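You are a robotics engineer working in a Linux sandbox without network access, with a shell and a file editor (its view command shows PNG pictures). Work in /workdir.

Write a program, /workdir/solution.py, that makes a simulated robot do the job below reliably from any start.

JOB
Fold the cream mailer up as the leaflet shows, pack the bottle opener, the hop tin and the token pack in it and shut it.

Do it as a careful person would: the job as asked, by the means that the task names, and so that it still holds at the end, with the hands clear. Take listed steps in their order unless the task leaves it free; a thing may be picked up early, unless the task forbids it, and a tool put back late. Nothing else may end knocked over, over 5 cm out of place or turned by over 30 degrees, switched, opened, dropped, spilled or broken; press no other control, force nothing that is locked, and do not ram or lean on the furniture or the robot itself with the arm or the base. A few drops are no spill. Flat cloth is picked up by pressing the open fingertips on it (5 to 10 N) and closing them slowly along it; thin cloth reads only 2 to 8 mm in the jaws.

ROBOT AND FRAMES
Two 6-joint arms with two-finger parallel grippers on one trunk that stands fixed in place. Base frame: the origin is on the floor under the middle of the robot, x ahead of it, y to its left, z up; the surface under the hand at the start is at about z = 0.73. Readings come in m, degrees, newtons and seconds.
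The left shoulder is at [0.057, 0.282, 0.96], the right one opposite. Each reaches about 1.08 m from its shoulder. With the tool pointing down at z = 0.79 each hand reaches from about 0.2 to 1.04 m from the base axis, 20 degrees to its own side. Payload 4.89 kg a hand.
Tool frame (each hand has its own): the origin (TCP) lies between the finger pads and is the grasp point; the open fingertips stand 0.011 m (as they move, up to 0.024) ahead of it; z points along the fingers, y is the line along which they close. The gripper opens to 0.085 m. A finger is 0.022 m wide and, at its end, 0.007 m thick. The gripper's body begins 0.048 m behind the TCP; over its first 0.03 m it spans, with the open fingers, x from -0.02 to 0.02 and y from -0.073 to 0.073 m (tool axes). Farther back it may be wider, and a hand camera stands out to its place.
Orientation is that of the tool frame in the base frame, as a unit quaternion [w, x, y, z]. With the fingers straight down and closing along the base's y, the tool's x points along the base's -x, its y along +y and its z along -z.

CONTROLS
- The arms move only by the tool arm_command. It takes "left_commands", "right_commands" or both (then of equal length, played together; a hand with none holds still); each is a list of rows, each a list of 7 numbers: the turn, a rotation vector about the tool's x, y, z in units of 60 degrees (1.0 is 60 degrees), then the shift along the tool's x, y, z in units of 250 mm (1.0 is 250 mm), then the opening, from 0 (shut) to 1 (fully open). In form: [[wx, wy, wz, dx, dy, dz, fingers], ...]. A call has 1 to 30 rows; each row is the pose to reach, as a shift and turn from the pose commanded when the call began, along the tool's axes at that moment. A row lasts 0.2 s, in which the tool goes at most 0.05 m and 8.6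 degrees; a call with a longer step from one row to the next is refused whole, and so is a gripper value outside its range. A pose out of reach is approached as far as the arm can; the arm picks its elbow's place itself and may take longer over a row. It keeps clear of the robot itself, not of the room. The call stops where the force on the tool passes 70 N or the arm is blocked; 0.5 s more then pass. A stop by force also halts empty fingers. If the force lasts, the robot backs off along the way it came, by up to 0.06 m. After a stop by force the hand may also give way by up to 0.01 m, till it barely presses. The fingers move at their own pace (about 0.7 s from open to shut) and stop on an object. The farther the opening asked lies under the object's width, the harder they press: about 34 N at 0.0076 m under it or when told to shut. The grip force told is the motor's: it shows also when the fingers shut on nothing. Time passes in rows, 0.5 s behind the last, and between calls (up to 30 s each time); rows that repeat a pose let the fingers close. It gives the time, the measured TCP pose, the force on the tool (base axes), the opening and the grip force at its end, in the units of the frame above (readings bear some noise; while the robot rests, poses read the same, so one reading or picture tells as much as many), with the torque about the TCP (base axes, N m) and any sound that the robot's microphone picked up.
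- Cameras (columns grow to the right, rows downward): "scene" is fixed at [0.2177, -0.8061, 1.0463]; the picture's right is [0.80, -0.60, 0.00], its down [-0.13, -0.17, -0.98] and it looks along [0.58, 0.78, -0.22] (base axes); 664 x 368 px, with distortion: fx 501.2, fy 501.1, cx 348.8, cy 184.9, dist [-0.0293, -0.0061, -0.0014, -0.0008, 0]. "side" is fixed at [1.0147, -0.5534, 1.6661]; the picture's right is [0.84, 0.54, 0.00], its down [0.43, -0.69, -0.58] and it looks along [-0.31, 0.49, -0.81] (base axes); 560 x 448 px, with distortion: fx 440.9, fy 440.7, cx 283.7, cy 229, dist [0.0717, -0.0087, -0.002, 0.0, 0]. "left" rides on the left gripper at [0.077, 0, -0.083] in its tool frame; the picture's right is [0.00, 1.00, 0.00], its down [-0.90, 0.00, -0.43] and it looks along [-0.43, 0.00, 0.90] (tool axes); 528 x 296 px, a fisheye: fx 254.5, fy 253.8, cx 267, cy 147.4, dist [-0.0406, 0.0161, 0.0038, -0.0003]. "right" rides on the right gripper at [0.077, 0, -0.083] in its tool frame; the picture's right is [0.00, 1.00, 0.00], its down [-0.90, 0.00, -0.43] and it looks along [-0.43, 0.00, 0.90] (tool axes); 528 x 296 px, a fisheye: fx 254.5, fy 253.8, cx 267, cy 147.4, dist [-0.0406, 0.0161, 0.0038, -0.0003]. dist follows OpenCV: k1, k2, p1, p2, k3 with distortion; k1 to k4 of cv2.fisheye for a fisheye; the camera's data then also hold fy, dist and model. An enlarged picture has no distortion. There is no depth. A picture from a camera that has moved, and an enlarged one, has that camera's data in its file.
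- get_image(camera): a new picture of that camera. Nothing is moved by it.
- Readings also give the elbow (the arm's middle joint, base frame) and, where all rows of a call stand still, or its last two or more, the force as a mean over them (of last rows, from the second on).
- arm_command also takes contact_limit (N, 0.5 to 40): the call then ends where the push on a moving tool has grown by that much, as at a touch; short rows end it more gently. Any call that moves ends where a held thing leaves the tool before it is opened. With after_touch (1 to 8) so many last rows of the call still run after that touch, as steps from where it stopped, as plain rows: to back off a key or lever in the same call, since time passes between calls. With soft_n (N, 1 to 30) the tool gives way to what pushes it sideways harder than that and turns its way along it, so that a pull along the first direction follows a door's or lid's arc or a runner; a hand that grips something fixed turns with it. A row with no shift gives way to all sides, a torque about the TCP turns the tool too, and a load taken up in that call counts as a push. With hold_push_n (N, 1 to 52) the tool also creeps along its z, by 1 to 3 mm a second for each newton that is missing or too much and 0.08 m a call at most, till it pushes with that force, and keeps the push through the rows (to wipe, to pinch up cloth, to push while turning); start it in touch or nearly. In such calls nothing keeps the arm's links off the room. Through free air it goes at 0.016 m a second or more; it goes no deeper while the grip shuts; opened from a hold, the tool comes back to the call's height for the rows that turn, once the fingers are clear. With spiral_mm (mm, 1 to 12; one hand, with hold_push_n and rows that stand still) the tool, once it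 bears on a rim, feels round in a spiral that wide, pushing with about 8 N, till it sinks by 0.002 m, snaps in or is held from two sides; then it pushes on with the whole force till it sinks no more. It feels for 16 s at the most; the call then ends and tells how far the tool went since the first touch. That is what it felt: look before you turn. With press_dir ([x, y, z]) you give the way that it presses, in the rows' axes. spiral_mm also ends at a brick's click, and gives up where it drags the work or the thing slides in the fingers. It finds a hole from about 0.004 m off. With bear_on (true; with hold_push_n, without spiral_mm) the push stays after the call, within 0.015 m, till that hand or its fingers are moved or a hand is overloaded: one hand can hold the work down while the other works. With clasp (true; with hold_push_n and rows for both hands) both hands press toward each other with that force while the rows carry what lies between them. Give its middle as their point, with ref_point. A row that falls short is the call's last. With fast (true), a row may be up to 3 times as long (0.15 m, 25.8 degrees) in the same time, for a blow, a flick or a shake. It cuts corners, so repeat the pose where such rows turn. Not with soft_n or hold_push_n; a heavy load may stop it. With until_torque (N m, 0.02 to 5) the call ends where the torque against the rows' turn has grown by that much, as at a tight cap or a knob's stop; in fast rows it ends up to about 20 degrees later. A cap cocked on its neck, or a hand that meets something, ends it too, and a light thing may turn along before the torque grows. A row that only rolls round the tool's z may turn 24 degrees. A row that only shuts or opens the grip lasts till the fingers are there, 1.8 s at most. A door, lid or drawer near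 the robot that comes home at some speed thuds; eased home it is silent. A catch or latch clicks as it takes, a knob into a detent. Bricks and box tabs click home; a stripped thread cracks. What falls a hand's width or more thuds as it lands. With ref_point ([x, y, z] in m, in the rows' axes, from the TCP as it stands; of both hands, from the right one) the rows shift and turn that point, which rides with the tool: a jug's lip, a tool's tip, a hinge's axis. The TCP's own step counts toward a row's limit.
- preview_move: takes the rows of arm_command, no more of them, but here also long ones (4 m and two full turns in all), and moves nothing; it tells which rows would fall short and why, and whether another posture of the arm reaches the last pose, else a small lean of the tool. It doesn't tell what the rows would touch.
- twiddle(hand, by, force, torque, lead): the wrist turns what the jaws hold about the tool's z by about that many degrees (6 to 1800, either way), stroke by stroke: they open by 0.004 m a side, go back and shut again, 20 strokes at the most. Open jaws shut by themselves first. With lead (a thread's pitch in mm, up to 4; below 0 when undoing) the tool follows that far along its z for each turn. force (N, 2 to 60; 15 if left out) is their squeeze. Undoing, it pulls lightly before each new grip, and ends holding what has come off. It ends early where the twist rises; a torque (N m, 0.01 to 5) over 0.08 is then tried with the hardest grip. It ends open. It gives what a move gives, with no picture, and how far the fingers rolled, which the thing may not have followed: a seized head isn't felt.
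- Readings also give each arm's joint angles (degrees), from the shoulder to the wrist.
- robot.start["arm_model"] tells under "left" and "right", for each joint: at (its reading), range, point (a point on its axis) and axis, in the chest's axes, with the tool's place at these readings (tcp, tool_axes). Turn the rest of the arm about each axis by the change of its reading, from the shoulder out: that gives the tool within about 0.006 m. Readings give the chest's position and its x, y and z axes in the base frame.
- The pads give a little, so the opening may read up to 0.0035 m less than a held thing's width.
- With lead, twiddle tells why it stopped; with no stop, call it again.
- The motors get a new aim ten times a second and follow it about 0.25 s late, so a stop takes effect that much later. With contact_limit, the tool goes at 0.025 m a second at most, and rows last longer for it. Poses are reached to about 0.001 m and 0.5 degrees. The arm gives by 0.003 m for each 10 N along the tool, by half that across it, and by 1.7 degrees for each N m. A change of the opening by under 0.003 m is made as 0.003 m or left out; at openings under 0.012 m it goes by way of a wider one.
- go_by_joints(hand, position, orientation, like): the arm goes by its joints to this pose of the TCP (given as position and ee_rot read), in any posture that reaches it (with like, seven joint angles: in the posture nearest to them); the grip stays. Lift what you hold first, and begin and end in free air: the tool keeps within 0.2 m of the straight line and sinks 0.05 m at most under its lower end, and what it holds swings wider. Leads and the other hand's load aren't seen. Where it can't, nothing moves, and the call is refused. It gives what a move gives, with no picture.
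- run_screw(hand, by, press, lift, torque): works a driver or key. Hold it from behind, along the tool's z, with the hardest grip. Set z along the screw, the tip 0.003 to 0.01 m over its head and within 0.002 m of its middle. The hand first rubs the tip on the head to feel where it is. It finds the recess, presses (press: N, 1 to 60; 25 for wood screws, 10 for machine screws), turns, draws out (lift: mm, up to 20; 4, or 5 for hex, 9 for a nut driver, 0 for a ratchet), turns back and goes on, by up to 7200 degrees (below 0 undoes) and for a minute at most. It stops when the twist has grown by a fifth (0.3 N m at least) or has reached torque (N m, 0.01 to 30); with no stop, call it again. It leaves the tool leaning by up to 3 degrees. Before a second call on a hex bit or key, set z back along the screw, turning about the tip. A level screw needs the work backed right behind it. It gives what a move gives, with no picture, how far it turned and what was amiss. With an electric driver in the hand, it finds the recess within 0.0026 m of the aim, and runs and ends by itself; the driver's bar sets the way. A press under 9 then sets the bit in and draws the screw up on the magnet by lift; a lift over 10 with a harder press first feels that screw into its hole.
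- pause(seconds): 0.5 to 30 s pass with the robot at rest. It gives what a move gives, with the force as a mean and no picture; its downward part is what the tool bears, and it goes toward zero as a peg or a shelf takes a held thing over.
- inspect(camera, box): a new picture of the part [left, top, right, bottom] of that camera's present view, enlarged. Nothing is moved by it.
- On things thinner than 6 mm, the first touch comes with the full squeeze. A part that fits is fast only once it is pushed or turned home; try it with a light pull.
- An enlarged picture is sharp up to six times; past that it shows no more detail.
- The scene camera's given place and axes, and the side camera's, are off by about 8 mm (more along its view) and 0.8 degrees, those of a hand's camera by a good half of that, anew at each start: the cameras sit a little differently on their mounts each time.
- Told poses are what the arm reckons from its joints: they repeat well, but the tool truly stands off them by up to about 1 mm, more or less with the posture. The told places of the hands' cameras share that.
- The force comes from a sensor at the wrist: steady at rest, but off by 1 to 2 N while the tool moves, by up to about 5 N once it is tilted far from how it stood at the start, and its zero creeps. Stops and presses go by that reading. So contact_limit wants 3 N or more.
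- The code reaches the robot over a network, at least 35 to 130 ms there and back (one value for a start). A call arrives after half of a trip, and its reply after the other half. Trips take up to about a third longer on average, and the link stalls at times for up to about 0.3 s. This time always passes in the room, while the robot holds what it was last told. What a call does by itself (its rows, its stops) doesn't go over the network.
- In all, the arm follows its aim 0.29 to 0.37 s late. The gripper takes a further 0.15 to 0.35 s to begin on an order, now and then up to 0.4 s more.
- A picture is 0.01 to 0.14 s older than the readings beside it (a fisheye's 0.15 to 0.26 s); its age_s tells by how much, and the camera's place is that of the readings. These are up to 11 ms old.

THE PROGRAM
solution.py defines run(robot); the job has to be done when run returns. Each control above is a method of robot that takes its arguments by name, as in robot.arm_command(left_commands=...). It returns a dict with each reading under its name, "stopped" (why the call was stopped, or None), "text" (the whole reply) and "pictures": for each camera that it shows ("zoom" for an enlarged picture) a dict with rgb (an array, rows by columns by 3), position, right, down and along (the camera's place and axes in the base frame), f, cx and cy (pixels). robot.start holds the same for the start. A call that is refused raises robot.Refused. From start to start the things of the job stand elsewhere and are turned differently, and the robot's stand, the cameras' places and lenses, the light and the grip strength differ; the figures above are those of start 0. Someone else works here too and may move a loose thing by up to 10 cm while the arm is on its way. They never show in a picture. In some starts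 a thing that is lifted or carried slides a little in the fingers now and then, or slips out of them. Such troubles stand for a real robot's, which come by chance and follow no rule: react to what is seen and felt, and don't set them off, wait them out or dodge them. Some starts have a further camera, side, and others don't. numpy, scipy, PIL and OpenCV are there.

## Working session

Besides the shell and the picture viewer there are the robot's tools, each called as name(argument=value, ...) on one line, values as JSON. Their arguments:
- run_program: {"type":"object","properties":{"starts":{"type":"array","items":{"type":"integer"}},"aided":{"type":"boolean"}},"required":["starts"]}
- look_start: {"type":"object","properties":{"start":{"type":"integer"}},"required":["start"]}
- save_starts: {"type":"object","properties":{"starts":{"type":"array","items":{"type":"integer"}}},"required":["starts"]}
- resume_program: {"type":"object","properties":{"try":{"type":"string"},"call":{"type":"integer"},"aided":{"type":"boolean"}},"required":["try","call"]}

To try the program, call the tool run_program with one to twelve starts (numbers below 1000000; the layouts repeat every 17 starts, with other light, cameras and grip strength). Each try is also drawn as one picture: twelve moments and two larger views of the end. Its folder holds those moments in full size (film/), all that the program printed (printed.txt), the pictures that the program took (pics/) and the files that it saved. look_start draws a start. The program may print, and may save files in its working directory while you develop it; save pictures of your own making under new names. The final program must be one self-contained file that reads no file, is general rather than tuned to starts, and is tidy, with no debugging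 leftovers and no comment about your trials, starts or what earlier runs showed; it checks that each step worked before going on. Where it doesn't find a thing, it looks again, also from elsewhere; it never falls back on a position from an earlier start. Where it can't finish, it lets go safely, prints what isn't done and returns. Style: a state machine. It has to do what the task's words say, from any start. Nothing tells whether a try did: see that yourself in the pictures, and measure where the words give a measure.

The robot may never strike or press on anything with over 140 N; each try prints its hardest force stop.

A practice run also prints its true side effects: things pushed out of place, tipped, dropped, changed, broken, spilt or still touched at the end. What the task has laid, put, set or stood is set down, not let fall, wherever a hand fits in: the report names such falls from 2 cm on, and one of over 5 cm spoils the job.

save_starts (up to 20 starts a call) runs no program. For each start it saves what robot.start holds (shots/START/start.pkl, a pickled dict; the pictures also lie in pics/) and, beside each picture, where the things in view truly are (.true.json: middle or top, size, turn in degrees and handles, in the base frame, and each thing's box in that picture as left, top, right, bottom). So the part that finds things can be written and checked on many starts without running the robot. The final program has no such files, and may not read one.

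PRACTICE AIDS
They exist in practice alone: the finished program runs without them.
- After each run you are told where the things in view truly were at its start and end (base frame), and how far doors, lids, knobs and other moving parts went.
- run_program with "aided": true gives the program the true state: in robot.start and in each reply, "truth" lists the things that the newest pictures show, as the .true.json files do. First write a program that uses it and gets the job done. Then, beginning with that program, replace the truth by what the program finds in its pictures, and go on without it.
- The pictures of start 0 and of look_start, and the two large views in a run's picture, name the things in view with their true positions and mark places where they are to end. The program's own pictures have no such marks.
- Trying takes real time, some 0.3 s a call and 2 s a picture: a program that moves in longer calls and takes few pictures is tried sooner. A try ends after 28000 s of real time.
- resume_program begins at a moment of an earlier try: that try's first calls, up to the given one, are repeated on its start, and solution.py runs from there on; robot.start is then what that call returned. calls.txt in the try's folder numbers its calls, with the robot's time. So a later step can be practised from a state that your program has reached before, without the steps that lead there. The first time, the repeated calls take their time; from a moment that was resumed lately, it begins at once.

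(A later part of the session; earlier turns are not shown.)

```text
truly, parts that move: cream mailer right lid wing turns from 90 (shut) to 0 (open) degrees: 0 at the start, 0 to 0.1 on the way, 0.1 at the end; cream mailer right back ear turns from 90 (shut) to 0 (open) degrees: 0 at the start, -46.1 to 142.4 on the way, 89.5 at the end; cream mailer right inner wall turns from 90 (shut) to 0 (open) degrees: 0 at the start, 0 to 108.4 on the way, 89.9 at the end; cream mailer tuck flap turns from 90 (shut) to 0 (open) degrees: -0 at the start, -0 to 0.3 on the way, 0.3 at the end; cream mailer right wall top turns from 90 (shut) to 0 (open) degrees: 0 at the start, 0 to 99.6 on the way, 89.4 at the end; cream mailer lid turns from 90 (shut) to 0 (open) degrees: -0 at the start, -0.1 to 7.6 on the way, 0.4 at the end; cream mailer right outer wall turns from 90 (shut) to 0 (open) degrees: 0 at the start, 0 to 90.4 on the way, 89.6 at the end; cream mailer left inner wall turns from 90 (shut) to 0 (open) degrees: 0 at the start, -0.1 to 97.8 on the way, 91.3 at the end
pack ['hop tin']: stopped in row 16 (left hand): the held thing left the tool; the commanded pose is now the measured one
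pack ['hop tin']: a finger came down on something
pack ['hop tin']: a finger came down on something
pack ['hop tin']: a finger came down on something
Not done: packing the hop tin, packing the token pack, shutting the lid

start 377: the program ran to its end; ended at 655 s after 331 calls; force stops 0; side effects: none; picture: runs/052_start377/film.png
truly, at the start (base frame, m): cream mailer middle [0.56, -0.003, 0.731], turned 42.0 degrees; bottle opener middle [0.562, 0.434, 0.739], turned -75.0 degrees; cream mailer inside top [0.557, 0.0, 0.733], turned 42.0 degrees; hop tin middle [0.674, 0.498, 0.739], turned 59.0 degrees; token pack middle [0.629, -0.288, 0.739], turned -67.0 degrees; cream mailer left front ear middle [0.528, -0.156, 0.731], turned to -0.0 degrees (shut 90.0, open 0.0); cream mailer left outer wall middle [0.46, -0.094, 0.731], turned to 0.0 degrees (shut 90.0, open 0.0); cream mailer front wall middle [0.623, -0.071, 0.731], turned to 0.0 degrees (shut 90.0, open 0.0); cream mailer left wall top middle [0.435, -0.117, 0.731], turned to 0.0 degrees (shut 90.0, open 0.0); cream mailer left inner wall middle [0.409, -0.14, 0.731], turned to 0.0 degrees (shut 90.0, open 0.0); cream mailer left back ear middle [0.404, -0.021, 0.731], turned to 0.0 degrees (shut 90.0, open 0.0); cream mailer back wall middle [0.497, 0.066, 0.731], turned to -0.0 degrees (shut 90.0, open 0.0); leaflet middle [0.92, 0.359, 0.863], turned -88.0 degrees; cream mailer right front ear middle [0.716, 0.016, 0.731], turned to -0.0 degrees (shut 90.0, open 0.0); cream mailer right lid wing middle [0.52, 0.212, 0.731], turned to 0.0 degrees (shut 90.0, open 0.0); cream mailer right outer wall middle [0.66, 0.088, 0.731], turned to 0.0 degrees (shut 90.0, open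 0.0)
truly, at the end (base frame, m): cream mailer middle [0.551, -0.055, 0.731], turned -88.0 degrees; bottle opener middle [0.587, -0.054, 0.742], turned -88.0 degrees; cream mailer inside top [0.555, -0.055, 0.733], turned -88.0 degrees; hop tin middle [0.53, 0.003, 0.742], turned 65.0 degrees; token pack middle [0.532, -0.082, 0.742], turned -87.0 degrees; cream mailer left wall top middle [0.548, 0.045, 0.795], turned to 87.6 degrees (shut 90.0, open 0.0); cream mailer right wall top middle [0.554, -0.155, 0.794], turned to 91.5 degrees (shut 90.0, open 0.0); cream mailer right front ear middle [0.52, -0.156, 0.762], turned to 89.5 degrees (shut 90.0, open 0.0); cream mailer left front ear middle [0.513, 0.044, 0.762], turned to 89.5 degrees (shut 90.0, open 0.0); cream mailer left lid wing middle [0.548, 0.036, 0.769], turned to 92.8 degrees (shut 90.0, open 0.0); cream mailer right lid wing middle [0.554, -0.146, 0.769], turned to 92.0 degrees (shut 90.0, open 0.0); cream mailer left outer wall middle [0.547, 0.048, 0.763], turned to 89.6 degrees (shut 90.0, open 0.0); cream mailer right outer wall middle [0.554, -0.159, 0.763], turned to 89.6 degrees (shut 90.0, open 0.0); cream mailer left inner wall middle [0.548, 0.041, 0.764], turned to 91.8 degrees (shut 90.0, open 0.0); cream mailer right inner wall middle [0.554, -0.151, 0.763], turned to 87.8 degrees (shut 90.0, open 0.0); cream mailer left back ear middle [0.581, 0.046, 0.761], turned to 89.6 degrees (shut 90.0, open 0.0)
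truly, parts that move: cream mailer left front ear turns from 90 (shut) to 0 (open) degrees: -0 at the start, -12.5 to 146.6 on the way, 89.5 at the end; cream mailer left outer wall turns from 90 (shut) to 0 (open) degrees: 0 at the start, -0.1 to 90.4 on the way, 89.6 at the end; cream mailer front wall turns from 90 (shut) to 0 (open) degrees: 0 at the start, -0.2 to 140.8 on the way, 89.2 at the end; cream mailer left wall top turns from 90 (shut) to 0 (open) degrees: 0 at the start, -0.2 to 99.3 on the way, 87.6 at the end; cream mailer left inner wall turns from 90 (shut) to 0 (open) degrees: 0 at the start, -0.1 to 109.4 on the way, 91.8 at the end; cream mailer left back ear turns from 90 (shut) to 0 (open) degrees: 0 at the start, -49.6 to 147.4 on the way, 89.6 at the end; cream mailer back wall turns from 90 (shut) to 0 (open) degrees: -0 at the start, -0.4 to 153.4 on the way, 91.2 at the end; cream mailer right front ear turns from 90 (shut) to 0 (open) degrees: -0 at the start, -12.5 to 144 on the way, 89.5 at the end
roll_side_wall [1]: the front wall slid in the jaws
The mailer is folded, packed and shut.

start 378: the program ran to its end; ended at 607 s after 299 calls; force stops 0; side effects: none; picture: runs/052_start378/film.png
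truly, at the start (base frame, m): cream mailer middle [0.79, 0.266, 0.731], turned 152.0 degrees; bottle opener middle [0.807, 0.569, 0.739], turned -4.0 degrees; cream mailer inside top [0.788, 0.263, 0.733], turned 152.0 degrees; hop tin middle [0.845, 0.476, 0.739], turned 173.0 degrees; token pack middle [0.887, -0.203, 0.739], turned 37.0 degrees; cream mailer tuck flap middle [0.664, 0.025, 0.731], turned to -0.0 degrees (shut 90.0, open 0.0); cream mailer right inner wall middle [0.609, 0.361, 0.731], turned to 0.0 degrees (shut 90.0, open 0.0); cream mailer right lid wing middle [0.601, 0.155, 0.731], turned to 0.0 degrees (shut 90.0, open 0.0); cream mailer lid middle [0.704, 0.103, 0.731], turned to -0.0 degrees (shut 90.0, open 0.0); cream mailer right wall top middle [0.639, 0.345, 0.731], turned to 0.0 degrees (shut 90.0, open 0.0); cream mailer right front ear middle [0.719, 0.407, 0.731], turned to -0.0 degrees (shut 90.0, open 0.0); cream mailer right outer wall middle [0.67, 0.329, 0.731], turned to 0.0 degrees (shut 90.0, open 0.0); cream mailer left lid wing middle [0.806, 0.049, 0.731], turned to 0.0 degrees (shut 90.0, open 0.0); cream mailer back wall middle [0.746, 0.184, 0.731], turned to -0.0 degrees (shut 90.0, open 0.0); cream mailer right back ear middle [0.634, 0.244, 0.731], turned to 0.0 degrees (shut 90.0, open 0.0)
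truly, at the end (base frame, m): cream mailer middle [0.662, 0.003, 0.731], turned -89.0 degrees; bottle opener middle [0.701, 0.003, 0.742], turned -90.0 degrees; cream mailer inside top [0.666, 0.003, 0.733], turned -89.0 degrees; hop tin middle [0.642, 0.061, 0.742], turned 173.0 degrees; token pack middle [0.643, -0.026, 0.742], turned 91.0 degrees; cream mailer left wall top middle [0.661, 0.103, 0.795], turned to 89.1 degrees (shut 90.0, open 0.0); cream mailer right wall top middle [0.663, -0.097, 0.795], turned to 86.2 degrees (shut 90.0, open 0.0); cream mailer left front ear middle [0.626, 0.102, 0.762], turned to 89.5 degrees (shut 90.0, open 0.0); cream mailer right front ear middle [0.629, -0.098, 0.762], turned to 89.5 degrees (shut 90.0, open 0.0); cream mailer left lid wing middle [0.661, 0.094, 0.769], turned to 91.9 degrees (shut 90.0, open 0.0); cream mailer left outer wall middle [0.661, 0.106, 0.763], turned to 89.6 degrees (shut 90.0, open 0.0); cream mailer right lid wing middle [0.663, -0.088, 0.769], turned to 91.8 degrees (shut 90.0, open 0.0); cream mailer left inner wall middle [0.661, 0.099, 0.764], turned to 90.3 degrees (shut 90.0, open 0.0); cream mailer right outer wall middle [0.663, -0.101, 0.763], turned to 89.6 degrees (shut 90.0, open 0.0); cream mailer right inner wall middle [0.663, -0.094, 0.764], turned to 93.1 degrees (shut 90.0, open 0.0); cream mailer left back ear middle [0.694, 0.103, 0.761], turned to 89.6 degrees (shut 90.0, open 0.0)
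truly, parts that move: cream mailer tuck flap turns from 90 (shut) to 0 (open) degrees: -0 at the start, -0 to 117.5 on the way, 88.6 at the end; cream mailer right inner wall turns from 90 (shut) to 0 (open) degrees: 0 at the start, 0 to 108.3 on the way, 93.1 at the end; cream mailer right lid wing turns from 90 (shut) to 0 (open) degrees: 0 at the start, 0 to 161.6 on the way, 91.8 at the end; cream mailer lid turns from 90 (shut) to 0 (open) degrees: -0 at the start, -5.3 to 91.1 on the way, 91 at the end; cream mailer right wall top turns from 90 (shut) to 0 (open) degrees: 0 at the start, -0.1 to 99.6 on the way, 86.2 at the end; cream mailer right front ear turns from 90 (shut) to 0 (open) degrees: -0 at the start, -12.2 to 144.5 on the way, 89.5 at the end; cream mailer right outer wall turns from 90 (shut) to 0 (open) degrees: 0 at the start, 0 to 90.4 on the way, 89.6 at the end; cream mailer left lid wing turns from 90 (shut) to 0 (open) degrees: 0 at the start, 0 to 162.2 on the way, 91.9 at the end
The mailer is folded, packed and shut.

start 379: the program ran to its end; ended at 595 s after 295 calls; force stops 0; side effects: none; picture: runs/052_start379/film.png
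truly, at the start (base frame, m): cream mailer middle [0.607, -0.006, 0.731], turned -107.0 degrees; bottle opener middle [0.546, 0.314, 0.739], turned -37.0 degrees; cream mailer inside top [0.611, -0.007, 0.733], turned -107.0 degrees; hop tin middle [0.664, 0.386, 0.739], turned 82.0 degrees; token pack middle [0.641, -0.401, 0.739], turned -175.0 degrees; cream mailer right back ear middle [0.658, -0.155, 0.731], turned to 0.0 degrees (shut 90.0, open 0.0); cream mailer right lid wing middle [0.751, -0.17, 0.731], turned to 0.0 degrees (shut 90.0, open 0.0); cream mailer right inner wall middle [0.548, -0.202, 0.731], turned to 0.0 degrees (shut 90.0, open 0.0); cream mailer right wall top middle [0.558, -0.169, 0.731], turned to 0.0 degrees (shut 90.0, open 0.0); cream mailer right outer wall middle [0.568, -0.136, 0.731], turned to 0.0 degrees (shut 90.0, open 0.0); cream mailer left front ear middle [0.556, 0.142, 0.731], turned to -0.0 degrees (shut 90.0, open 0.0); cream mailer left inner wall middle [0.666, 0.189, 0.731], turned to 0.0 degrees (shut 90.0, open 0.0); cream mailer back wall middle [0.696, -0.033, 0.731], turned to -0.0 degrees (shut 90.0, open 0.0); cream mailer left wall top middle [0.656, 0.156, 0.731], turned to 0.0 degrees (shut 90.0, open 0.0); cream mailer lid middle [0.783, -0.06, 0.731], turned to -0.0 degrees (shut 90.0, open 0.0); cream mailer left outer wall middle [0.646, 0.123, 0.731], turned to 0.0 degrees (shut 90.0, open 0.0)
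truly, at the end (base frame, m): cream mailer middle [0.561, -0.038, 0.731], turned -89.0 degrees; bottle opener middle [0.598, -0.037, 0.742], turned -90.0 degrees; cream mailer inside top [0.565, -0.038, 0.733], turned -89.0 degrees; hop tin middle [0.544, 0.022, 0.742], turned 83.0 degrees; token pack middle [0.541, -0.065, 0.742], turned -89.0 degrees; cream mailer left wall top middle [0.559, 0.062, 0.795], turned to 87.2 degrees (shut 90.0, open 0.0); cream mailer right wall top middle [0.563, -0.138, 0.795], turned to 88.5 degrees (shut 90.0, open 0.0); cream mailer left front ear middle [0.524, 0.062, 0.762], turned to 89.5 degrees (shut 90.0, open 0.0); cream mailer right front ear middle [0.528, -0.139, 0.762], turned to 89.5 degrees (shut 90.0, open 0.0); cream mailer left lid wing middle [0.559, 0.053, 0.769], turned to 92.1 degrees (shut 90.0, open 0.0); cream mailer left outer wall middle [0.559, 0.066, 0.763], turned to 89.6 degrees (shut 90.0, open 0.0); cream mailer right lid wing middle [0.563, -0.129, 0.769], turned to 91.4 degrees (shut 90.0, open 0.0); cream mailer left inner wall middle [0.559, 0.059, 0.764], turned to 92.2 degrees (shut 90.0, open 0.0); cream mailer right outer wall middle [0.563, -0.141, 0.763], turned to 89.6 degrees (shut 90.0, open 0.0); cream mailer right inner wall middle [0.563, -0.134, 0.764], turned to 90.8 degrees (shut 90.0, open 0.0); cream mailer left back ear middle [0.592, 0.063, 0.761], turned to 89.6 degrees (shut 90.0, open 0.0)
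truly, parts that move: cream mailer right back ear turns from 90 (shut) to 0 (open) degrees: 0 at the start, -50.4 to 143.5 on the way, 89.5 at the end; cream mailer right lid wing turns from 90 (shut) to 0 (open) degrees: 0 at the start, 0 to 161.1 on the way, 91.4 at the end; cream mailer right inner wall turns from 90 (shut) to 0 (open) degrees: 0 at the start, 0 to 108.1 on the way, 90.8 at the end; cream mailer right wall top turns from 90 (shut) to 0 (open) degrees: 0 at the start, 0 to 99.6 on the way, 88.5 at the end; cream mailer right outer wall turns from 90 (shut) to 0 (open) degrees: 0 at the start, -0.3 to 90.4 on the way, 89.6 at the end; cream mailer left front ear turns from 90 (shut) to 0 (open) degrees: -0 at the start, -10.9 to 143.4 on the way, 89.5 at the end; cream mailer left inner wall turns from 90 (shut) to 0 (open) degrees: 0 at the start, 0 to 104.2 on the way, 92.2 at the end; cream mailer back wall turns from 90 (shut) to 0 (open) degrees: -0 at the start, -0.4 to 153.7 on the way, 91.2 at the end
pack ['bottle opener']: the jaws missed it
The mailer is folded, packed and shut.

start 380: the program ran to its end; ended at 581 s after 298 calls; force stops 0; side effects: none; picture: runs/052_start380/film.png
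truly, at the start (base frame, m): cream mailer middle [0.656, -0.008, 0.731], turned -102.0 degrees; bottle opener middle [0.634, 0.326, 0.739], turned -9.0 degrees; cream mailer inside top [0.66, -0.009, 0.733], turned -102.0 degrees; hop tin middle [0.783, 0.359, 0.739], turned -113.0 degrees; token pack middle [0.737, -0.275, 0.739], turned -65.0 degrees; cream mailer right front ear middle [0.539, -0.112, 0.731], turned to -0.0 degrees (shut 90.0, open 0.0); cream mailer right outer wall middle [0.626, -0.14, 0.731], turned to 0.0 degrees (shut 90.0, open 0.0); cream mailer right wall top middle [0.619, -0.174, 0.731], turned to 0.0 degrees (shut 90.0, open 0.0); cream mailer right inner wall middle [0.612, -0.207, 0.731], turned to 0.0 degrees (shut 90.0, open 0.0); cream mailer front wall middle [0.565, 0.012, 0.731], turned to 0.0 degrees (shut 90.0, open 0.0); cream mailer right back ear middle [0.718, -0.152, 0.731], turned to 0.0 degrees (shut 90.0, open 0.0); cream mailer left front ear middle [0.594, 0.136, 0.731], turned to -0.0 degrees (shut 90.0, open 0.0); cream mailer back wall middle [0.747, -0.028, 0.731], turned to -0.0 degrees (shut 90.0, open 0.0); cream mailer left inner wall middle [0.7, 0.191, 0.731], turned to 0.0 degrees (shut 90.0, open 0.0); cream mailer left wall top middle [0.692, 0.158, 0.731], turned to 0.0 degrees (shut 90.0, open 0.0); cream mailer right lid wing middle [0.812, -0.161, 0.731], turned to 0.0 degrees (shut 90.0, open 0.0)
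truly, at the end (base frame, m): cream mailer middle [0.558, -0.008, 0.731], turned -89.0 degrees; bottle opener middle [0.595, -0.007, 0.742], turned -90.0 degrees; cream mailer inside top [0.562, -0.007, 0.733], turned -89.0 degrees; hop tin middle [0.543, 0.05, 0.742], turned -116.0 degrees; token pack middle [0.541, -0.037, 0.742], turned -89.0 degrees; cream mailer left wall top middle [0.557, 0.093, 0.795], turned to 87.3 degrees (shut 90.0, open 0.0); cream mailer right wall top middle [0.559, -0.108, 0.795], turned to 83.0 degrees (shut 90.0, open 0.0); cream mailer left front ear middle [0.522, 0.092, 0.762], turned to 89.5 degrees (shut 90.0, open 0.0); cream mailer right front ear middle [0.525, -0.108, 0.762], turned to 89.5 degrees (shut 90.0, open 0.0); cream mailer left lid wing middle [0.557, 0.084, 0.769], turned to 91.6 degrees (shut 90.0, open 0.0); cream mailer right lid wing middle [0.559, -0.099, 0.769], turned to 90.7 degrees (shut 90.0, open 0.0); cream mailer left outer wall middle [0.557, 0.096, 0.763], turned to 89.6 degrees (shut 90.0, open 0.0); cream mailer right outer wall middle [0.559, -0.111, 0.763], turned to 89.6 degrees (shut 90.0, open 0.0); cream mailer left inner wall middle [0.557, 0.089, 0.764], turned to 92.1 degrees (shut 90.0, open 0.0); cream mailer right inner wall middle [0.559, -0.104, 0.764], turned to 96.3 degrees (shut 90.0, open 0.0); cream mailer left back ear middle [0.59, 0.093, 0.761], turned to 89.6 degrees (shut 90.0, open 0.0)
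truly, parts that move: cream mailer right front ear turns from 90 (shut) to 0 (open) degrees: -0 at the start, -10.9 to 142.2 on the way, 89.5 at the end; cream mailer right outer wall turns from 90 (shut) to 0 (open) degrees: 0 at the start, 0 to 90.4 on the way, 89.6 at the end; cream mailer right wall top turns from 90 (shut) to 0 (open) degrees: 0 at the start, 0 to 99.5 on the way, 83 at the end; cream mailer right inner wall turns from 90 (shut) to 0 (open) degrees: 0 at the start, 0 to 109.7 on the way, 96.3 at the end; cream mailer front wall turns from 90 (shut) to 0 (open) degrees: 0 at the start, 0 to 140.1 on the way, 89.2 at the end; cream mailer right back ear turns from 90 (shut) to 0 (open) degrees: 0 at the start, -43.4 to 143.6 on the way, 89.5 at the end; cream mailer left front ear turns from 90 (shut) to 0 (open) degrees: -0 at the start, -10.9 to 147 on the way, 89.5 at the end; cream mailer back wall turns from 90 (shut) to 0 (open) degrees: -0 at the start, -0.4 to 151.8 on the way, 91.1 at the end
The mailer is folded, packed and shut.

start 381: the program ran to its end; ended at 591 s after 301 calls; force stops 0; side effects: none; picture: runs/052_start381/film.png
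truly, at the start (base frame, m): cream mailer middle [0.687, 0.038, 0.731], turned -134.0 degrees; bottle opener middle [0.69, 0.38, 0.739], turned 91.0 degrees; cream mailer inside top [0.69, 0.035, 0.733], turned -134.0 degrees; hop tin middle [0.808, 0.316, 0.739], turned -44.0 degrees; token pack middle [0.67, -0.349, 0.739], turned -160.0 degrees; cream mailer right back ear middle [0.664, -0.118, 0.731], turned to 0.0 degrees (shut 90.0, open 0.0); cream mailer right inner wall middle [0.544, -0.108, 0.731], turned to 0.0 degrees (shut 90.0, open 0.0); cream mailer right lid wing middle [0.739, -0.175, 0.731], turned to 0.0 degrees (shut 90.0, open 0.0); cream mailer right wall top middle [0.568, -0.084, 0.731], turned to 0.0 degrees (shut 90.0, open 0.0); cream mailer right outer wall middle [0.593, -0.059, 0.731], turned to 0.0 degrees (shut 90.0, open 0.0); cream mailer back wall middle [0.754, -0.028, 0.731], turned to -0.0 degrees (shut 90.0, open 0.0); cream mailer lid middle [0.819, -0.092, 0.731], turned to -0.0 degrees (shut 90.0, open 0.0); cream mailer right front ear middle [0.533, 0.011, 0.731], turned to -0.0 degrees (shut 90.0, open 0.0); cream mailer tuck flap middle [0.882, -0.153, 0.731], turned to -0.0 degrees (shut 90.0, open 0.0); cream mailer left front ear middle [0.711, 0.193, 0.731], turned to -0.0 degrees (shut 90.0, open 0.0); cream mailer front wall middle [0.621, 0.103, 0.731], turned to 0.0 degrees (shut 90.0, open 0.0)
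truly, at the end (base frame, m): cream mailer middle [0.628, -0.002, 0.731], turned -90.0 degrees; bottle opener middle [0.669, 0.0, 0.742], turned -90.0 degrees; cream mailer inside top [0.632, -0.002, 0.733], turned -90.0 degrees; hop tin middle [0.611, 0.058, 0.742], turned -44.0 degrees; token pack middle [0.61, -0.03, 0.742], turned -90.0 degrees; cream mailer right wall top middle [0.629, -0.102, 0.794], turned to 91.2 degrees (shut 90.0, open 0.0); cream mailer left wall top middle [0.627, 0.099, 0.795], turned to 84.3 degrees (shut 90.0, open 0.0); cream mailer right front ear middle [0.595, -0.102, 0.762], turned to 89.5 degrees (shut 90.0, open 0.0); cream mailer left front ear middle [0.593, 0.098, 0.762], turned to 89.5 degrees (shut 90.0, open 0.0); cream mailer right lid wing middle [0.629, -0.093, 0.769], turned to 91.3 degrees (shut 90.0, open 0.0); cream mailer left lid wing middle [0.628, 0.09, 0.769], turned to 91.5 degrees (shut 90.0, open 0.0); cream mailer right outer wall middle [0.629, -0.105, 0.763], turned to 89.6 degrees (shut 90.0, open 0.0); cream mailer left outer wall middle [0.627, 0.102, 0.763], turned to 89.6 degrees (shut 90.0, open 0.0); cream mailer right inner wall middle [0.629, -0.098, 0.763], turned to 88.1 degrees (shut 90.0, open 0.0); cream mailer left inner wall middle [0.627, 0.095, 0.764], turned to 95.0 degrees (shut 90.0, open 0.0); cream mailer right back ear middle [0.662, -0.101, 0.761], turned to 89.6 degrees (shut 90.0, open 0.0)
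truly, parts that move: cream mailer right back ear turns from 90 (shut) to 0 (open) degrees: 0 at the start, -50.2 to 140.9 on the way, 89.6 at the end; cream mailer right inner wall turns from 90 (shut) to 0 (open) degrees: 0 at the start, 0 to 103.5 on the way, 88.1 at the end; cream mailer right lid wing turns from 90 (shut) to 0 (open) degrees: 0 at the start, 0 to 160.9 on the way, 91.3 at the end; cream mailer right wall top turns from 90 (shut) to 0 (open) degrees: 0 at the start, 0 to 99.6 on the way, 91.2 at the end; cream mailer right outer wall turns from 90 (shut) to 0 (open) degrees: 0 at the start, 0 to 90.4 on the way, 89.6 at the end; cream mailer back wall turns from 90 (shut) to 0 (open) degrees: -0 at the start, -0.5 to 153.6 on the way, 91.1 at the end; cream mailer lid turns from 90 (shut) to 0 (open) degrees: -0 at the start, -5.7 to 91.1 on the way, 91.1 at the end; cream mailer right front ear turns from 90 (shut) to 0 (open) degrees: -0 at the start, -14 to 146.7 on the way, 89.5 at the end
The mailer is folded, packed and shut.

start 382: the program ran to its end; ended at 622 s after 318 calls; force stops 0; side effects: none; picture: runs/052_start382/film.png
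truly, at the start (base frame, m): cream mailer middle [0.601, -0.026, 0.731], turned 60.0 degrees; bottle opener middle [0.572, 0.263, 0.739], turned -106.0 degrees; cream mailer inside top [0.597, -0.024, 0.733], turned 60.0 degrees; hop tin middle [0.681, 0.285, 0.739], turned -61.0 degrees; token pack middle [0.482, -0.484, 0.739], turned -88.0 degrees; cream mailer left front ear middle [0.615, -0.182, 0.731], turned to -0.0 degrees (shut 90.0, open 0.0); cream mailer left wall top middle [0.515, -0.172, 0.731], turned to 0.0 degrees (shut 90.0, open 0.0); cream mailer left outer wall middle [0.532, -0.142, 0.731], turned to 0.0 degrees (shut 90.0, open 0.0); cream mailer left inner wall middle [0.497, -0.202, 0.731], turned to 0.0 degrees (shut 90.0, open 0.0); cream mailer left back ear middle [0.457, -0.089, 0.731], turned to 0.0 degrees (shut 90.0, open 0.0); cream mailer front wall middle [0.681, -0.073, 0.731], turned to 0.0 degrees (shut 90.0, open 0.0); cream mailer right back ear middle [0.586, 0.131, 0.731], turned to 0.0 degrees (shut 90.0, open 0.0); cream mailer right lid wing middle [0.499, 0.168, 0.731], turned to 0.0 degrees (shut 90.0, open 0.0); cream mailer right inner wall middle [0.704, 0.15, 0.731], turned to 0.0 degrees (shut 90.0, open 0.0); cream mailer back wall middle [0.52, 0.022, 0.731], turned to -0.0 degrees (shut 90.0, open 0.0); cream mailer right wall top middle [0.687, 0.121, 0.731], turned to 0.0 degrees (shut 90.0, open 0.0)
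truly, at the end (base frame, m): cream mailer middle [0.553, -0.058, 0.731], turned -89.0 degrees; bottle opener middle [0.592, -0.057, 0.742], turned -90.0 degrees; cream mailer inside top [0.557, -0.058, 0.733], turned -89.0 degrees; hop tin middle [0.537, 0.0, 0.742], turned -61.0 degrees; token pack middle [0.537, -0.087, 0.742], turned -89.0 degrees; cream mailer left wall top middle [0.552, 0.042, 0.794], turned to 91.7 degrees (shut 90.0, open 0.0); cream mailer right wall top middle [0.555, -0.158, 0.795], turned to 84.8 degrees (shut 90.0, open 0.0); cream mailer right front ear middle [0.52, -0.159, 0.762], turned to 89.5 degrees (shut 90.0, open 0.0); cream mailer left front ear middle [0.518, 0.041, 0.762], turned to 89.5 degrees (shut 90.0, open 0.0); cream mailer left lid wing middle [0.552, 0.033, 0.769], turned to 92.1 degrees (shut 90.0, open 0.0); cream mailer right lid wing middle [0.555, -0.15, 0.769], turned to 90.8 degrees (shut 90.0, open 0.0); cream mailer left outer wall middle [0.552, 0.045, 0.763], turned to 89.6 degrees (shut 90.0, open 0.0); cream mailer right outer wall middle [0.555, -0.162, 0.763], turned to 89.6 degrees (shut 90.0, open 0.0); cream mailer right inner wall middle [0.555, -0.155, 0.764], turned to 94.5 degrees (shut 90.0, open 0.0); cream mailer left inner wall middle [0.552, 0.038, 0.763], turned to 87.7 degrees (shut 90.0, open 0.0); cream mailer left back ear middle [0.585, 0.042, 0.761], turned to 89.6 degrees (shut 90.0, open 0.0)
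truly, parts that move: cream mailer left front ear turns from 90 (shut) to 0 (open) degrees: -0 at the start, -13.2 to 145.8 on the way, 89.5 at the end; cream mailer left wall top turns from 90 (shut) to 0 (open) degrees: 0 at the start, -0.2 to 99.5 on the way, 91.7 at the end; cream mailer left outer wall turns from 90 (shut) to 0 (open) degrees: 0 at the start, -0.1 to 90.4 on the way, 89.6 at the end; cream mailer left inner wall turns from 90 (shut) to 0 (open) degrees: 0 at the start, 0 to 109.9 on the way, 87.7 at the end; cream mailer left back ear turns from 90 (shut) to 0 (open) degrees: 0 at the start, -47 to 146.2 on the way, 89.6 at the end; cream mailer front wall turns from 90 (shut) to 0 (open) degrees: 0 at the start, 0 to 141.2 on the way, 89.2 at the end; cream mailer right back ear turns from 90 (shut) to 0 (open) degrees: 0 at the start, -47 to 140.9 on the way, 89.5 at the end; cream mailer right lid wing turns from 90 (shut) to 0 (open) degrees: 0 at the start, 0 to 160.5 on the way, 90.8 at the end
The mailer is folded, packed and shut.

start 390: the program ran to its end; ended at 567 s after 284 calls; force stops 0; side effects: gift flap is still touched; picture: runs/052_start390/film.png
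truly, at the start (base frame, m): cream mailer middle [0.673, 0.059, 0.731], turned -61.0 degrees; bottle opener middle [0.698, 0.429, 0.739], turned -13.0 degrees; cream mailer inside top [0.677, 0.061, 0.733], turned -61.0 degrees; hop tin middle [0.848, 0.42, 0.739], turned -122.0 degrees; token pack middle [0.704, -0.313, 0.739], turned 86.0 degrees; cream mailer left inner wall middle [0.575, 0.238, 0.731], turned to 0.0 degrees (shut 90.0, open 0.0); cream mailer left back ear middle [0.692, 0.215, 0.731], turned to 0.0 degrees (shut 90.0, open 0.0); cream mailer left lid wing middle [0.78, 0.249, 0.731], turned to 0.0 degrees (shut 90.0, open 0.0); cream mailer right front ear middle [0.654, -0.097, 0.731], turned to -0.0 degrees (shut 90.0, open 0.0); cream mailer left wall top middle [0.592, 0.208, 0.731], turned to 0.0 degrees (shut 90.0, open 0.0); cream mailer front wall middle [0.592, 0.014, 0.731], turned to 0.0 degrees (shut 90.0, open 0.0); cream mailer left outer wall middle [0.608, 0.177, 0.731], turned to 0.0 degrees (shut 90.0, open 0.0); cream mailer right outer wall middle [0.738, -0.059, 0.731], turned to 0.0 degrees (shut 90.0, open 0.0); cream mailer right wall top middle [0.755, -0.09, 0.731], turned to 0.0 degrees (shut 90.0, open 0.0); cream mailer right inner wall middle [0.771, -0.12, 0.731], turned to 0.0 degrees (shut 90.0, open 0.0); cream mailer left front ear middle [0.532, 0.127, 0.731], turned to -0.0 degrees (shut 90.0, open 0.0)
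truly, at the end (base frame, m): cream mailer middle [0.52, -0.128, 0.847], turned 180.0 degrees; bottle opener middle [0.534, -0.164, 0.866], turned 179.0 degrees; cream mailer inside top [0.52, -0.132, 0.85], turned 180.0 degrees; hop tin middle [0.583, -0.103, 0.855], turned 163.0 degrees; token pack middle [0.494, -0.113, 0.854], turned 4.0 degrees; cream mailer tuck flap middle [0.513, -0.162, 1.068], turned to -15.1 degrees (shut 90.0, open 0.0); cream mailer lid middle [0.515, -0.168, 0.981], turned to -3.0 degrees (shut 90.0, open 0.0); cream mailer right lid wing middle [0.424, -0.144, 0.976], turned to 91.4 degrees (shut 90.0, open 0.0); cream mailer left lid wing middle [0.607, -0.144, 0.981], turned to 90.9 degrees (shut 90.0, open 0.0); cream mailer back wall middle [0.518, -0.182, 0.891], turned to 89.4 degrees (shut 90.0, open 0.0); cream mailer right wall top middle [0.418, -0.115, 0.906], turned to 92.2 degrees (shut 90.0, open 0.0); cream mailer left wall top middle [0.618, -0.115, 0.912], turned to 86.3 degrees (shut 90.0, open 0.0); cream mailer right back ear middle [0.418, -0.155, 0.881], turned to 89.5 degrees (shut 90.0, open 0.0); cream mailer left back ear middle [0.618, -0.156, 0.887], turned to 89.5 degrees (shut 90.0, open 0.0); cream mailer left inner wall middle [0.615, -0.122, 0.882], turned to 93.0 degrees (shut 90.0, open 0.0); cream mailer right inner wall middle [0.422, -0.121, 0.875], turned to 87.2 degrees (shut 90.0, open 0.0)
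truly, parts that move: cream mailer left inner wall turns from 90 (shut) to 0 (open) degrees: 0 at the start, 0 to 107.7 on the way, 93 at the end; cream mailer left back ear turns from 90 (shut) to 0 (open) degrees: 0 at the start, -50.9 to 146.4 on the way, 89.5 at the end; cream mailer left lid wing turns from 90 (shut) to 0 (open) degrees: 0 at the start, 0 to 160.5 on the way, 90.9 at the end; cream mailer right front ear turns from 90 (shut) to 0 (open) degrees: -0 at the start, -14.1 to 147.3 on the way, 89.5 at the end; cream mailer left wall top turns from 90 (shut) to 0 (open) degrees: 0 at the start, -0.3 to 99.3 on the way, 86.3 at the end; cream mailer front wall turns from 90 (shut) to 0 (open) degrees: 0 at the start, 0 to 141.6 on the way, 89.4 at the end; cream mailer left outer wall turns from 90 (shut) to 0 (open) degrees: 0 at the start, -0.1 to 90.4 on the way, 89.6 at the end; cream mailer right outer wall turns from 90 (shut) to 0 (open) degrees: 0 at the start, 0 to 90.4 on the way, 89.6 at the end
shut_lid []: the lid meets something
look: the mailer is not where it was
look: the mailer is not where it was
look: the mailer is not where it was
Not done: shutting the lid
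```

View /workdir/runs/052_start390/film.png

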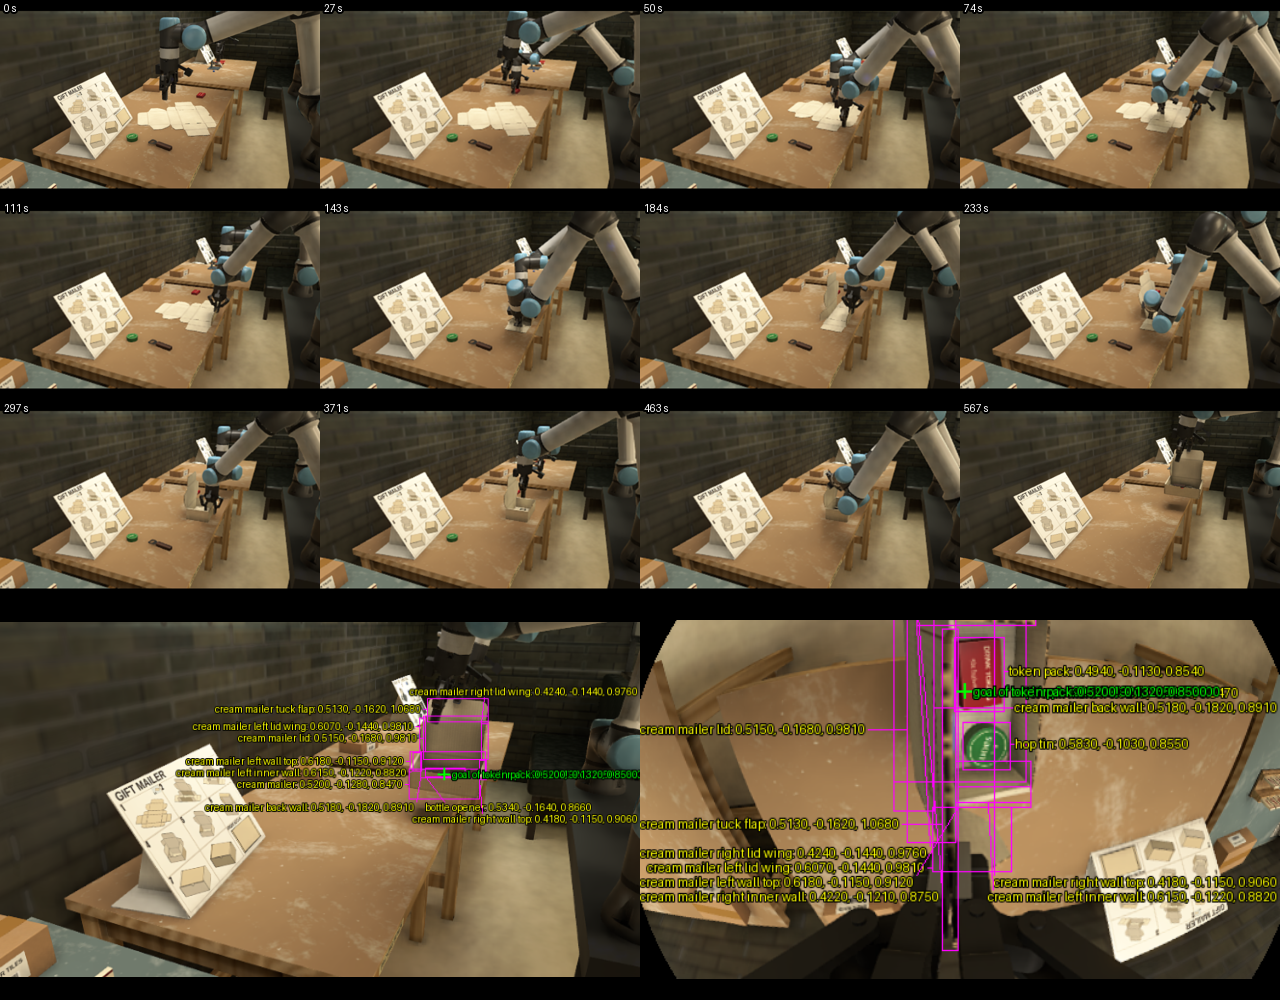

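```bash
cd /workdir && ls runs/052_start390 runs/052_start390/pics | tail -30; tail -40 runs/052_start390/calls.txt | cut -c1-220; cat src/e_moves.py
```

```text
256_right.json
256_right.png
268_left.json
268_left.png
269_right.json
269_right.png
282_left.json
282_left.png
283_right.json
283_right.png
295_left.json
295_left.png
296_right.json
296_right.png
308_left.json
308_left.png
309_right.json
309_right.png
319_left.json
319_left.png
320_right.json
320_right.png
322_left.json
322_left.png
323_right.json
323_right.png
325_left.json
325_left.png
326_right.json
326_right.png
245 479.6 s arm_command
246 481.2 s arm_command
247 482.2 s arm_command
248 488.6 s arm_command
249 491.3 s arm_command
250 493.9 s pause
251 499.1 s arm_command
252 500.4 s arm_command
253 501.6 s arm_command
254 505.2 s arm_command
255 505.3 s get_image
256 505.6 s get_image
257 510.7 s arm_command
258 512.3 s arm_command
259 513.3 s arm_command
260 519.7 s arm_command
261 521.7 s arm_command
262 524.3 s pause
263 529.6 s arm_command
264 531.0 s arm_command
265 532.2 s arm_command
266 535.8 s arm_command
267 535.9 s get_image
268 536.0 s get_image
269 543.4 s arm_command
270 545.0 s arm_command
271 547.0 s arm_command
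272 550.9 s arm_command
273 552.9 s arm_command
274 554.3 s arm_command
275 556.5 s arm_command
276 560.1 s arm_command
277 560.2 s get_image
278 560.3 s get_image
279 563.5 s arm_command
280 563.6 s get_image
281 563.8 s get_image
282 567.1 s arm_command
283 567.2 s get_image
284 567.4 s get_image


# ---------------------------------------------------------------------------------------------
# Poses and paths, in the mailer's frame
# ---------------------------------------------------------------------------------------------

def looking(hand, height=235):
    return tip_at((-60, 165 * hand, height), aim(12, -8 * hand))


def aside(hand):
    return tip_at((-50, 280 * hand, 170), aim())


def pinching(hand, angle, opening, y):
    """The jaws on the front wall, which stands at the angle."""
    rot = turn(EY, angle - 90) @ aim(roll=90 * hand)
    return opened(tip_at(on_panel({'F': angle}, 'F', -91.6, y), rot, CARD), opening)


def front_wall_finger(angle):
    """Up to 70 degrees the finger's narrow side carries the wall's edge; from there on its tip pushes."""
    if angle <= 70:
        return tip_at(on_panel({'F': angle}, 'F', -124.5, -30, 0), aim(20, 10), 0, (-11, 0, -20))
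    return pushing({'F': angle}, 'F', -108, -30, aim(np.interp(angle, (80, 120), (20, 22)),
                                                     np.interp(angle, (80, 120), (10, 20))))


UNDER_LID = turn(EZ, 18) @ aim(0, 58, 90)


def lid_lifter(angle):
    """The finger that carries the tuck flap's edge and so raises the lid and the back wall."""
    return tip_at(on_panel({'B': angle - 5, 'lid': 7}, 'flap', 264, -88, 0), UNDER_LID, 0, (11, -7.5, -22))


def ear_finger(side, wall, standing, angle, gap=0):
    name = 'e' + wall + SIDE[side]
    if wall == 'F':
        x, y, rot = -97, 140, aim(18 - angle / 6, -50 * side)
    else:
        x, y = 97, np.interp(angle, (30, 70), (146, 140))
        rot = aim(np.interp(angle, (-35, 0, 40, 146), (-10, 3, 20, 12)), -55 * side)
    return pushing({wall: standing, name: angle}, name, x, y * side, rot, gap)


def side_folds(side, outer, top=0, inner=0):
    return {letter + SIDE[side]: angle for letter, angle in zip('oti', (outer, top, inner))}


def side_lifter(side, angle):
    """The finger that carries the inner wall's edge and so raises the whole side."""
    edge = on_panel(side_folds(side, angle), 'i' + SIDE[side], -10, 234 * side, 0)
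    return tip_at(edge, aim(0, -45 * side), 0, (0, -14.5 * side, -24))


def side_pusher(side, outer, top=0):
    return pushing(side_folds(side, outer, top), 'i' + SIDE[side], -10, 213 * side, aim(0, -45 * side))


def side_roller(side, rolled, lean, opening=None, y=224):
    """The inner finger on the inner wall, rolled in that far; the outer finger backs the outer wall."""
    top = min(95, rolled * 0.8)
    point = on_panel(side_folds(side, 90, top, rolled - top), 'i' + SIDE[side], -10, y * side, 0)
    if opening is None:
        opening = (105.5 - abs(point[1])) / np.cos(np.radians(lean)) + max(0, -37 * np.tan(np.radians(lean)))
    return tip_at(point, aim(0, -lean * side), opening, (0, -side * opening / 2, 0))


def flap_grip(standing, angle, opening):
    """The left hand's jaws on the tuck flap of the upright lid."""
    rot = turn(EY, 90 - standing - angle) @ aim(0, -55, -90)
    return opened(tip_at(on_panel({'B': standing, 'flap': angle}, 'flap', 272, 60), rot, CARD), opening)


def wing_grip(side, angle, out, standing, lid=0, opening=None, gap=0):
    """One finger on the wing, that far out from its crease; the other one behind the lid."""
    name = 'w' + SIDE[side]
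    folds = {'B': standing, 'lid': lid, name: angle}
    rot = turn(EY, 90 - standing - lid) @ aim(0, -70 * side, -90 * side)
    normal, back = outer_normal(folds, name), outer_normal(folds, 'lid')
    finger = on_panel(folds, name, 182, (92 + out) * side, 0)
    finger = finger + normal * (11 * abs(rot[:, 0] @ normal) + 3.75 * abs(rot[:, 1] @ normal) + gap)
    if opening is None:
        opening = (on_panel(folds, 'lid', 182, 0, 0) - finger) @ back - 3.75
    return tip_at(finger + back * (opening / 2 + 3.75), rot, opening)


def astride_lid(lid, flap, lean, out, opening=None):
    """The open jaws astride the crease between lid and flap, the front finger that far out on the flap."""
    folds = {'B': 90, 'lid': lid, 'flap': flap}
    rot = aim(lean, 0, -90)
    flap_normal, lid_normal = outer_normal(folds, 'flap'), outer_normal(folds, 'lid')
    closing = rot[:, 1] * np.sign(rot[0, 1])
    finger = on_panel(folds, 'flap', 244 + out, 50, 0) + flap_normal * max(0, 7.5 * closing @ flap_normal)
    if opening is None:
        opening = (on_panel(folds, 'lid', 200, 50, 0) - finger) @ lid_normal / (closing @ lid_normal)
    return tip_at(finger + closing * opening / 2, rot, opening)


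def on_lid(lid, lean):
    """The rear one of the open fingers on top of the lid."""
    rot = aim(lean, 0, -90)
    return tip_at(on_panel({'B': 90, 'lid': lid}, 'lid', 204, 50, 0), rot, 70, (0, 35 * np.sign(rot[0, 1]), 0))


class Packing:
    """How an item is gripped (place along it, width, rolls) and where and how turned it goes down in the box."""

    def __init__(self, along, width, rolls, spot, heading, lean=(0, 0)):
        self.along, self.width, self.rolls = along, width, rolls
        self.spot, self.heading, self.lean = np.array(spot, float), heading, lean

    def grip(self, roll):
        return tip_at((self.along, 0, 4), aim(roll=roll), self.width)


PACKING = {
    'bottle opener': Packing(-10, 24, (0, 180), (0, 10), -90, (4, 0)),
    'hop tin': Packing(0, 54, (0,), (-17, 34), 0, (0, 4)),
    'token pack': Packing(0, 75, (90, -90), (-20, -27), 90, (0, -6)),
}
```

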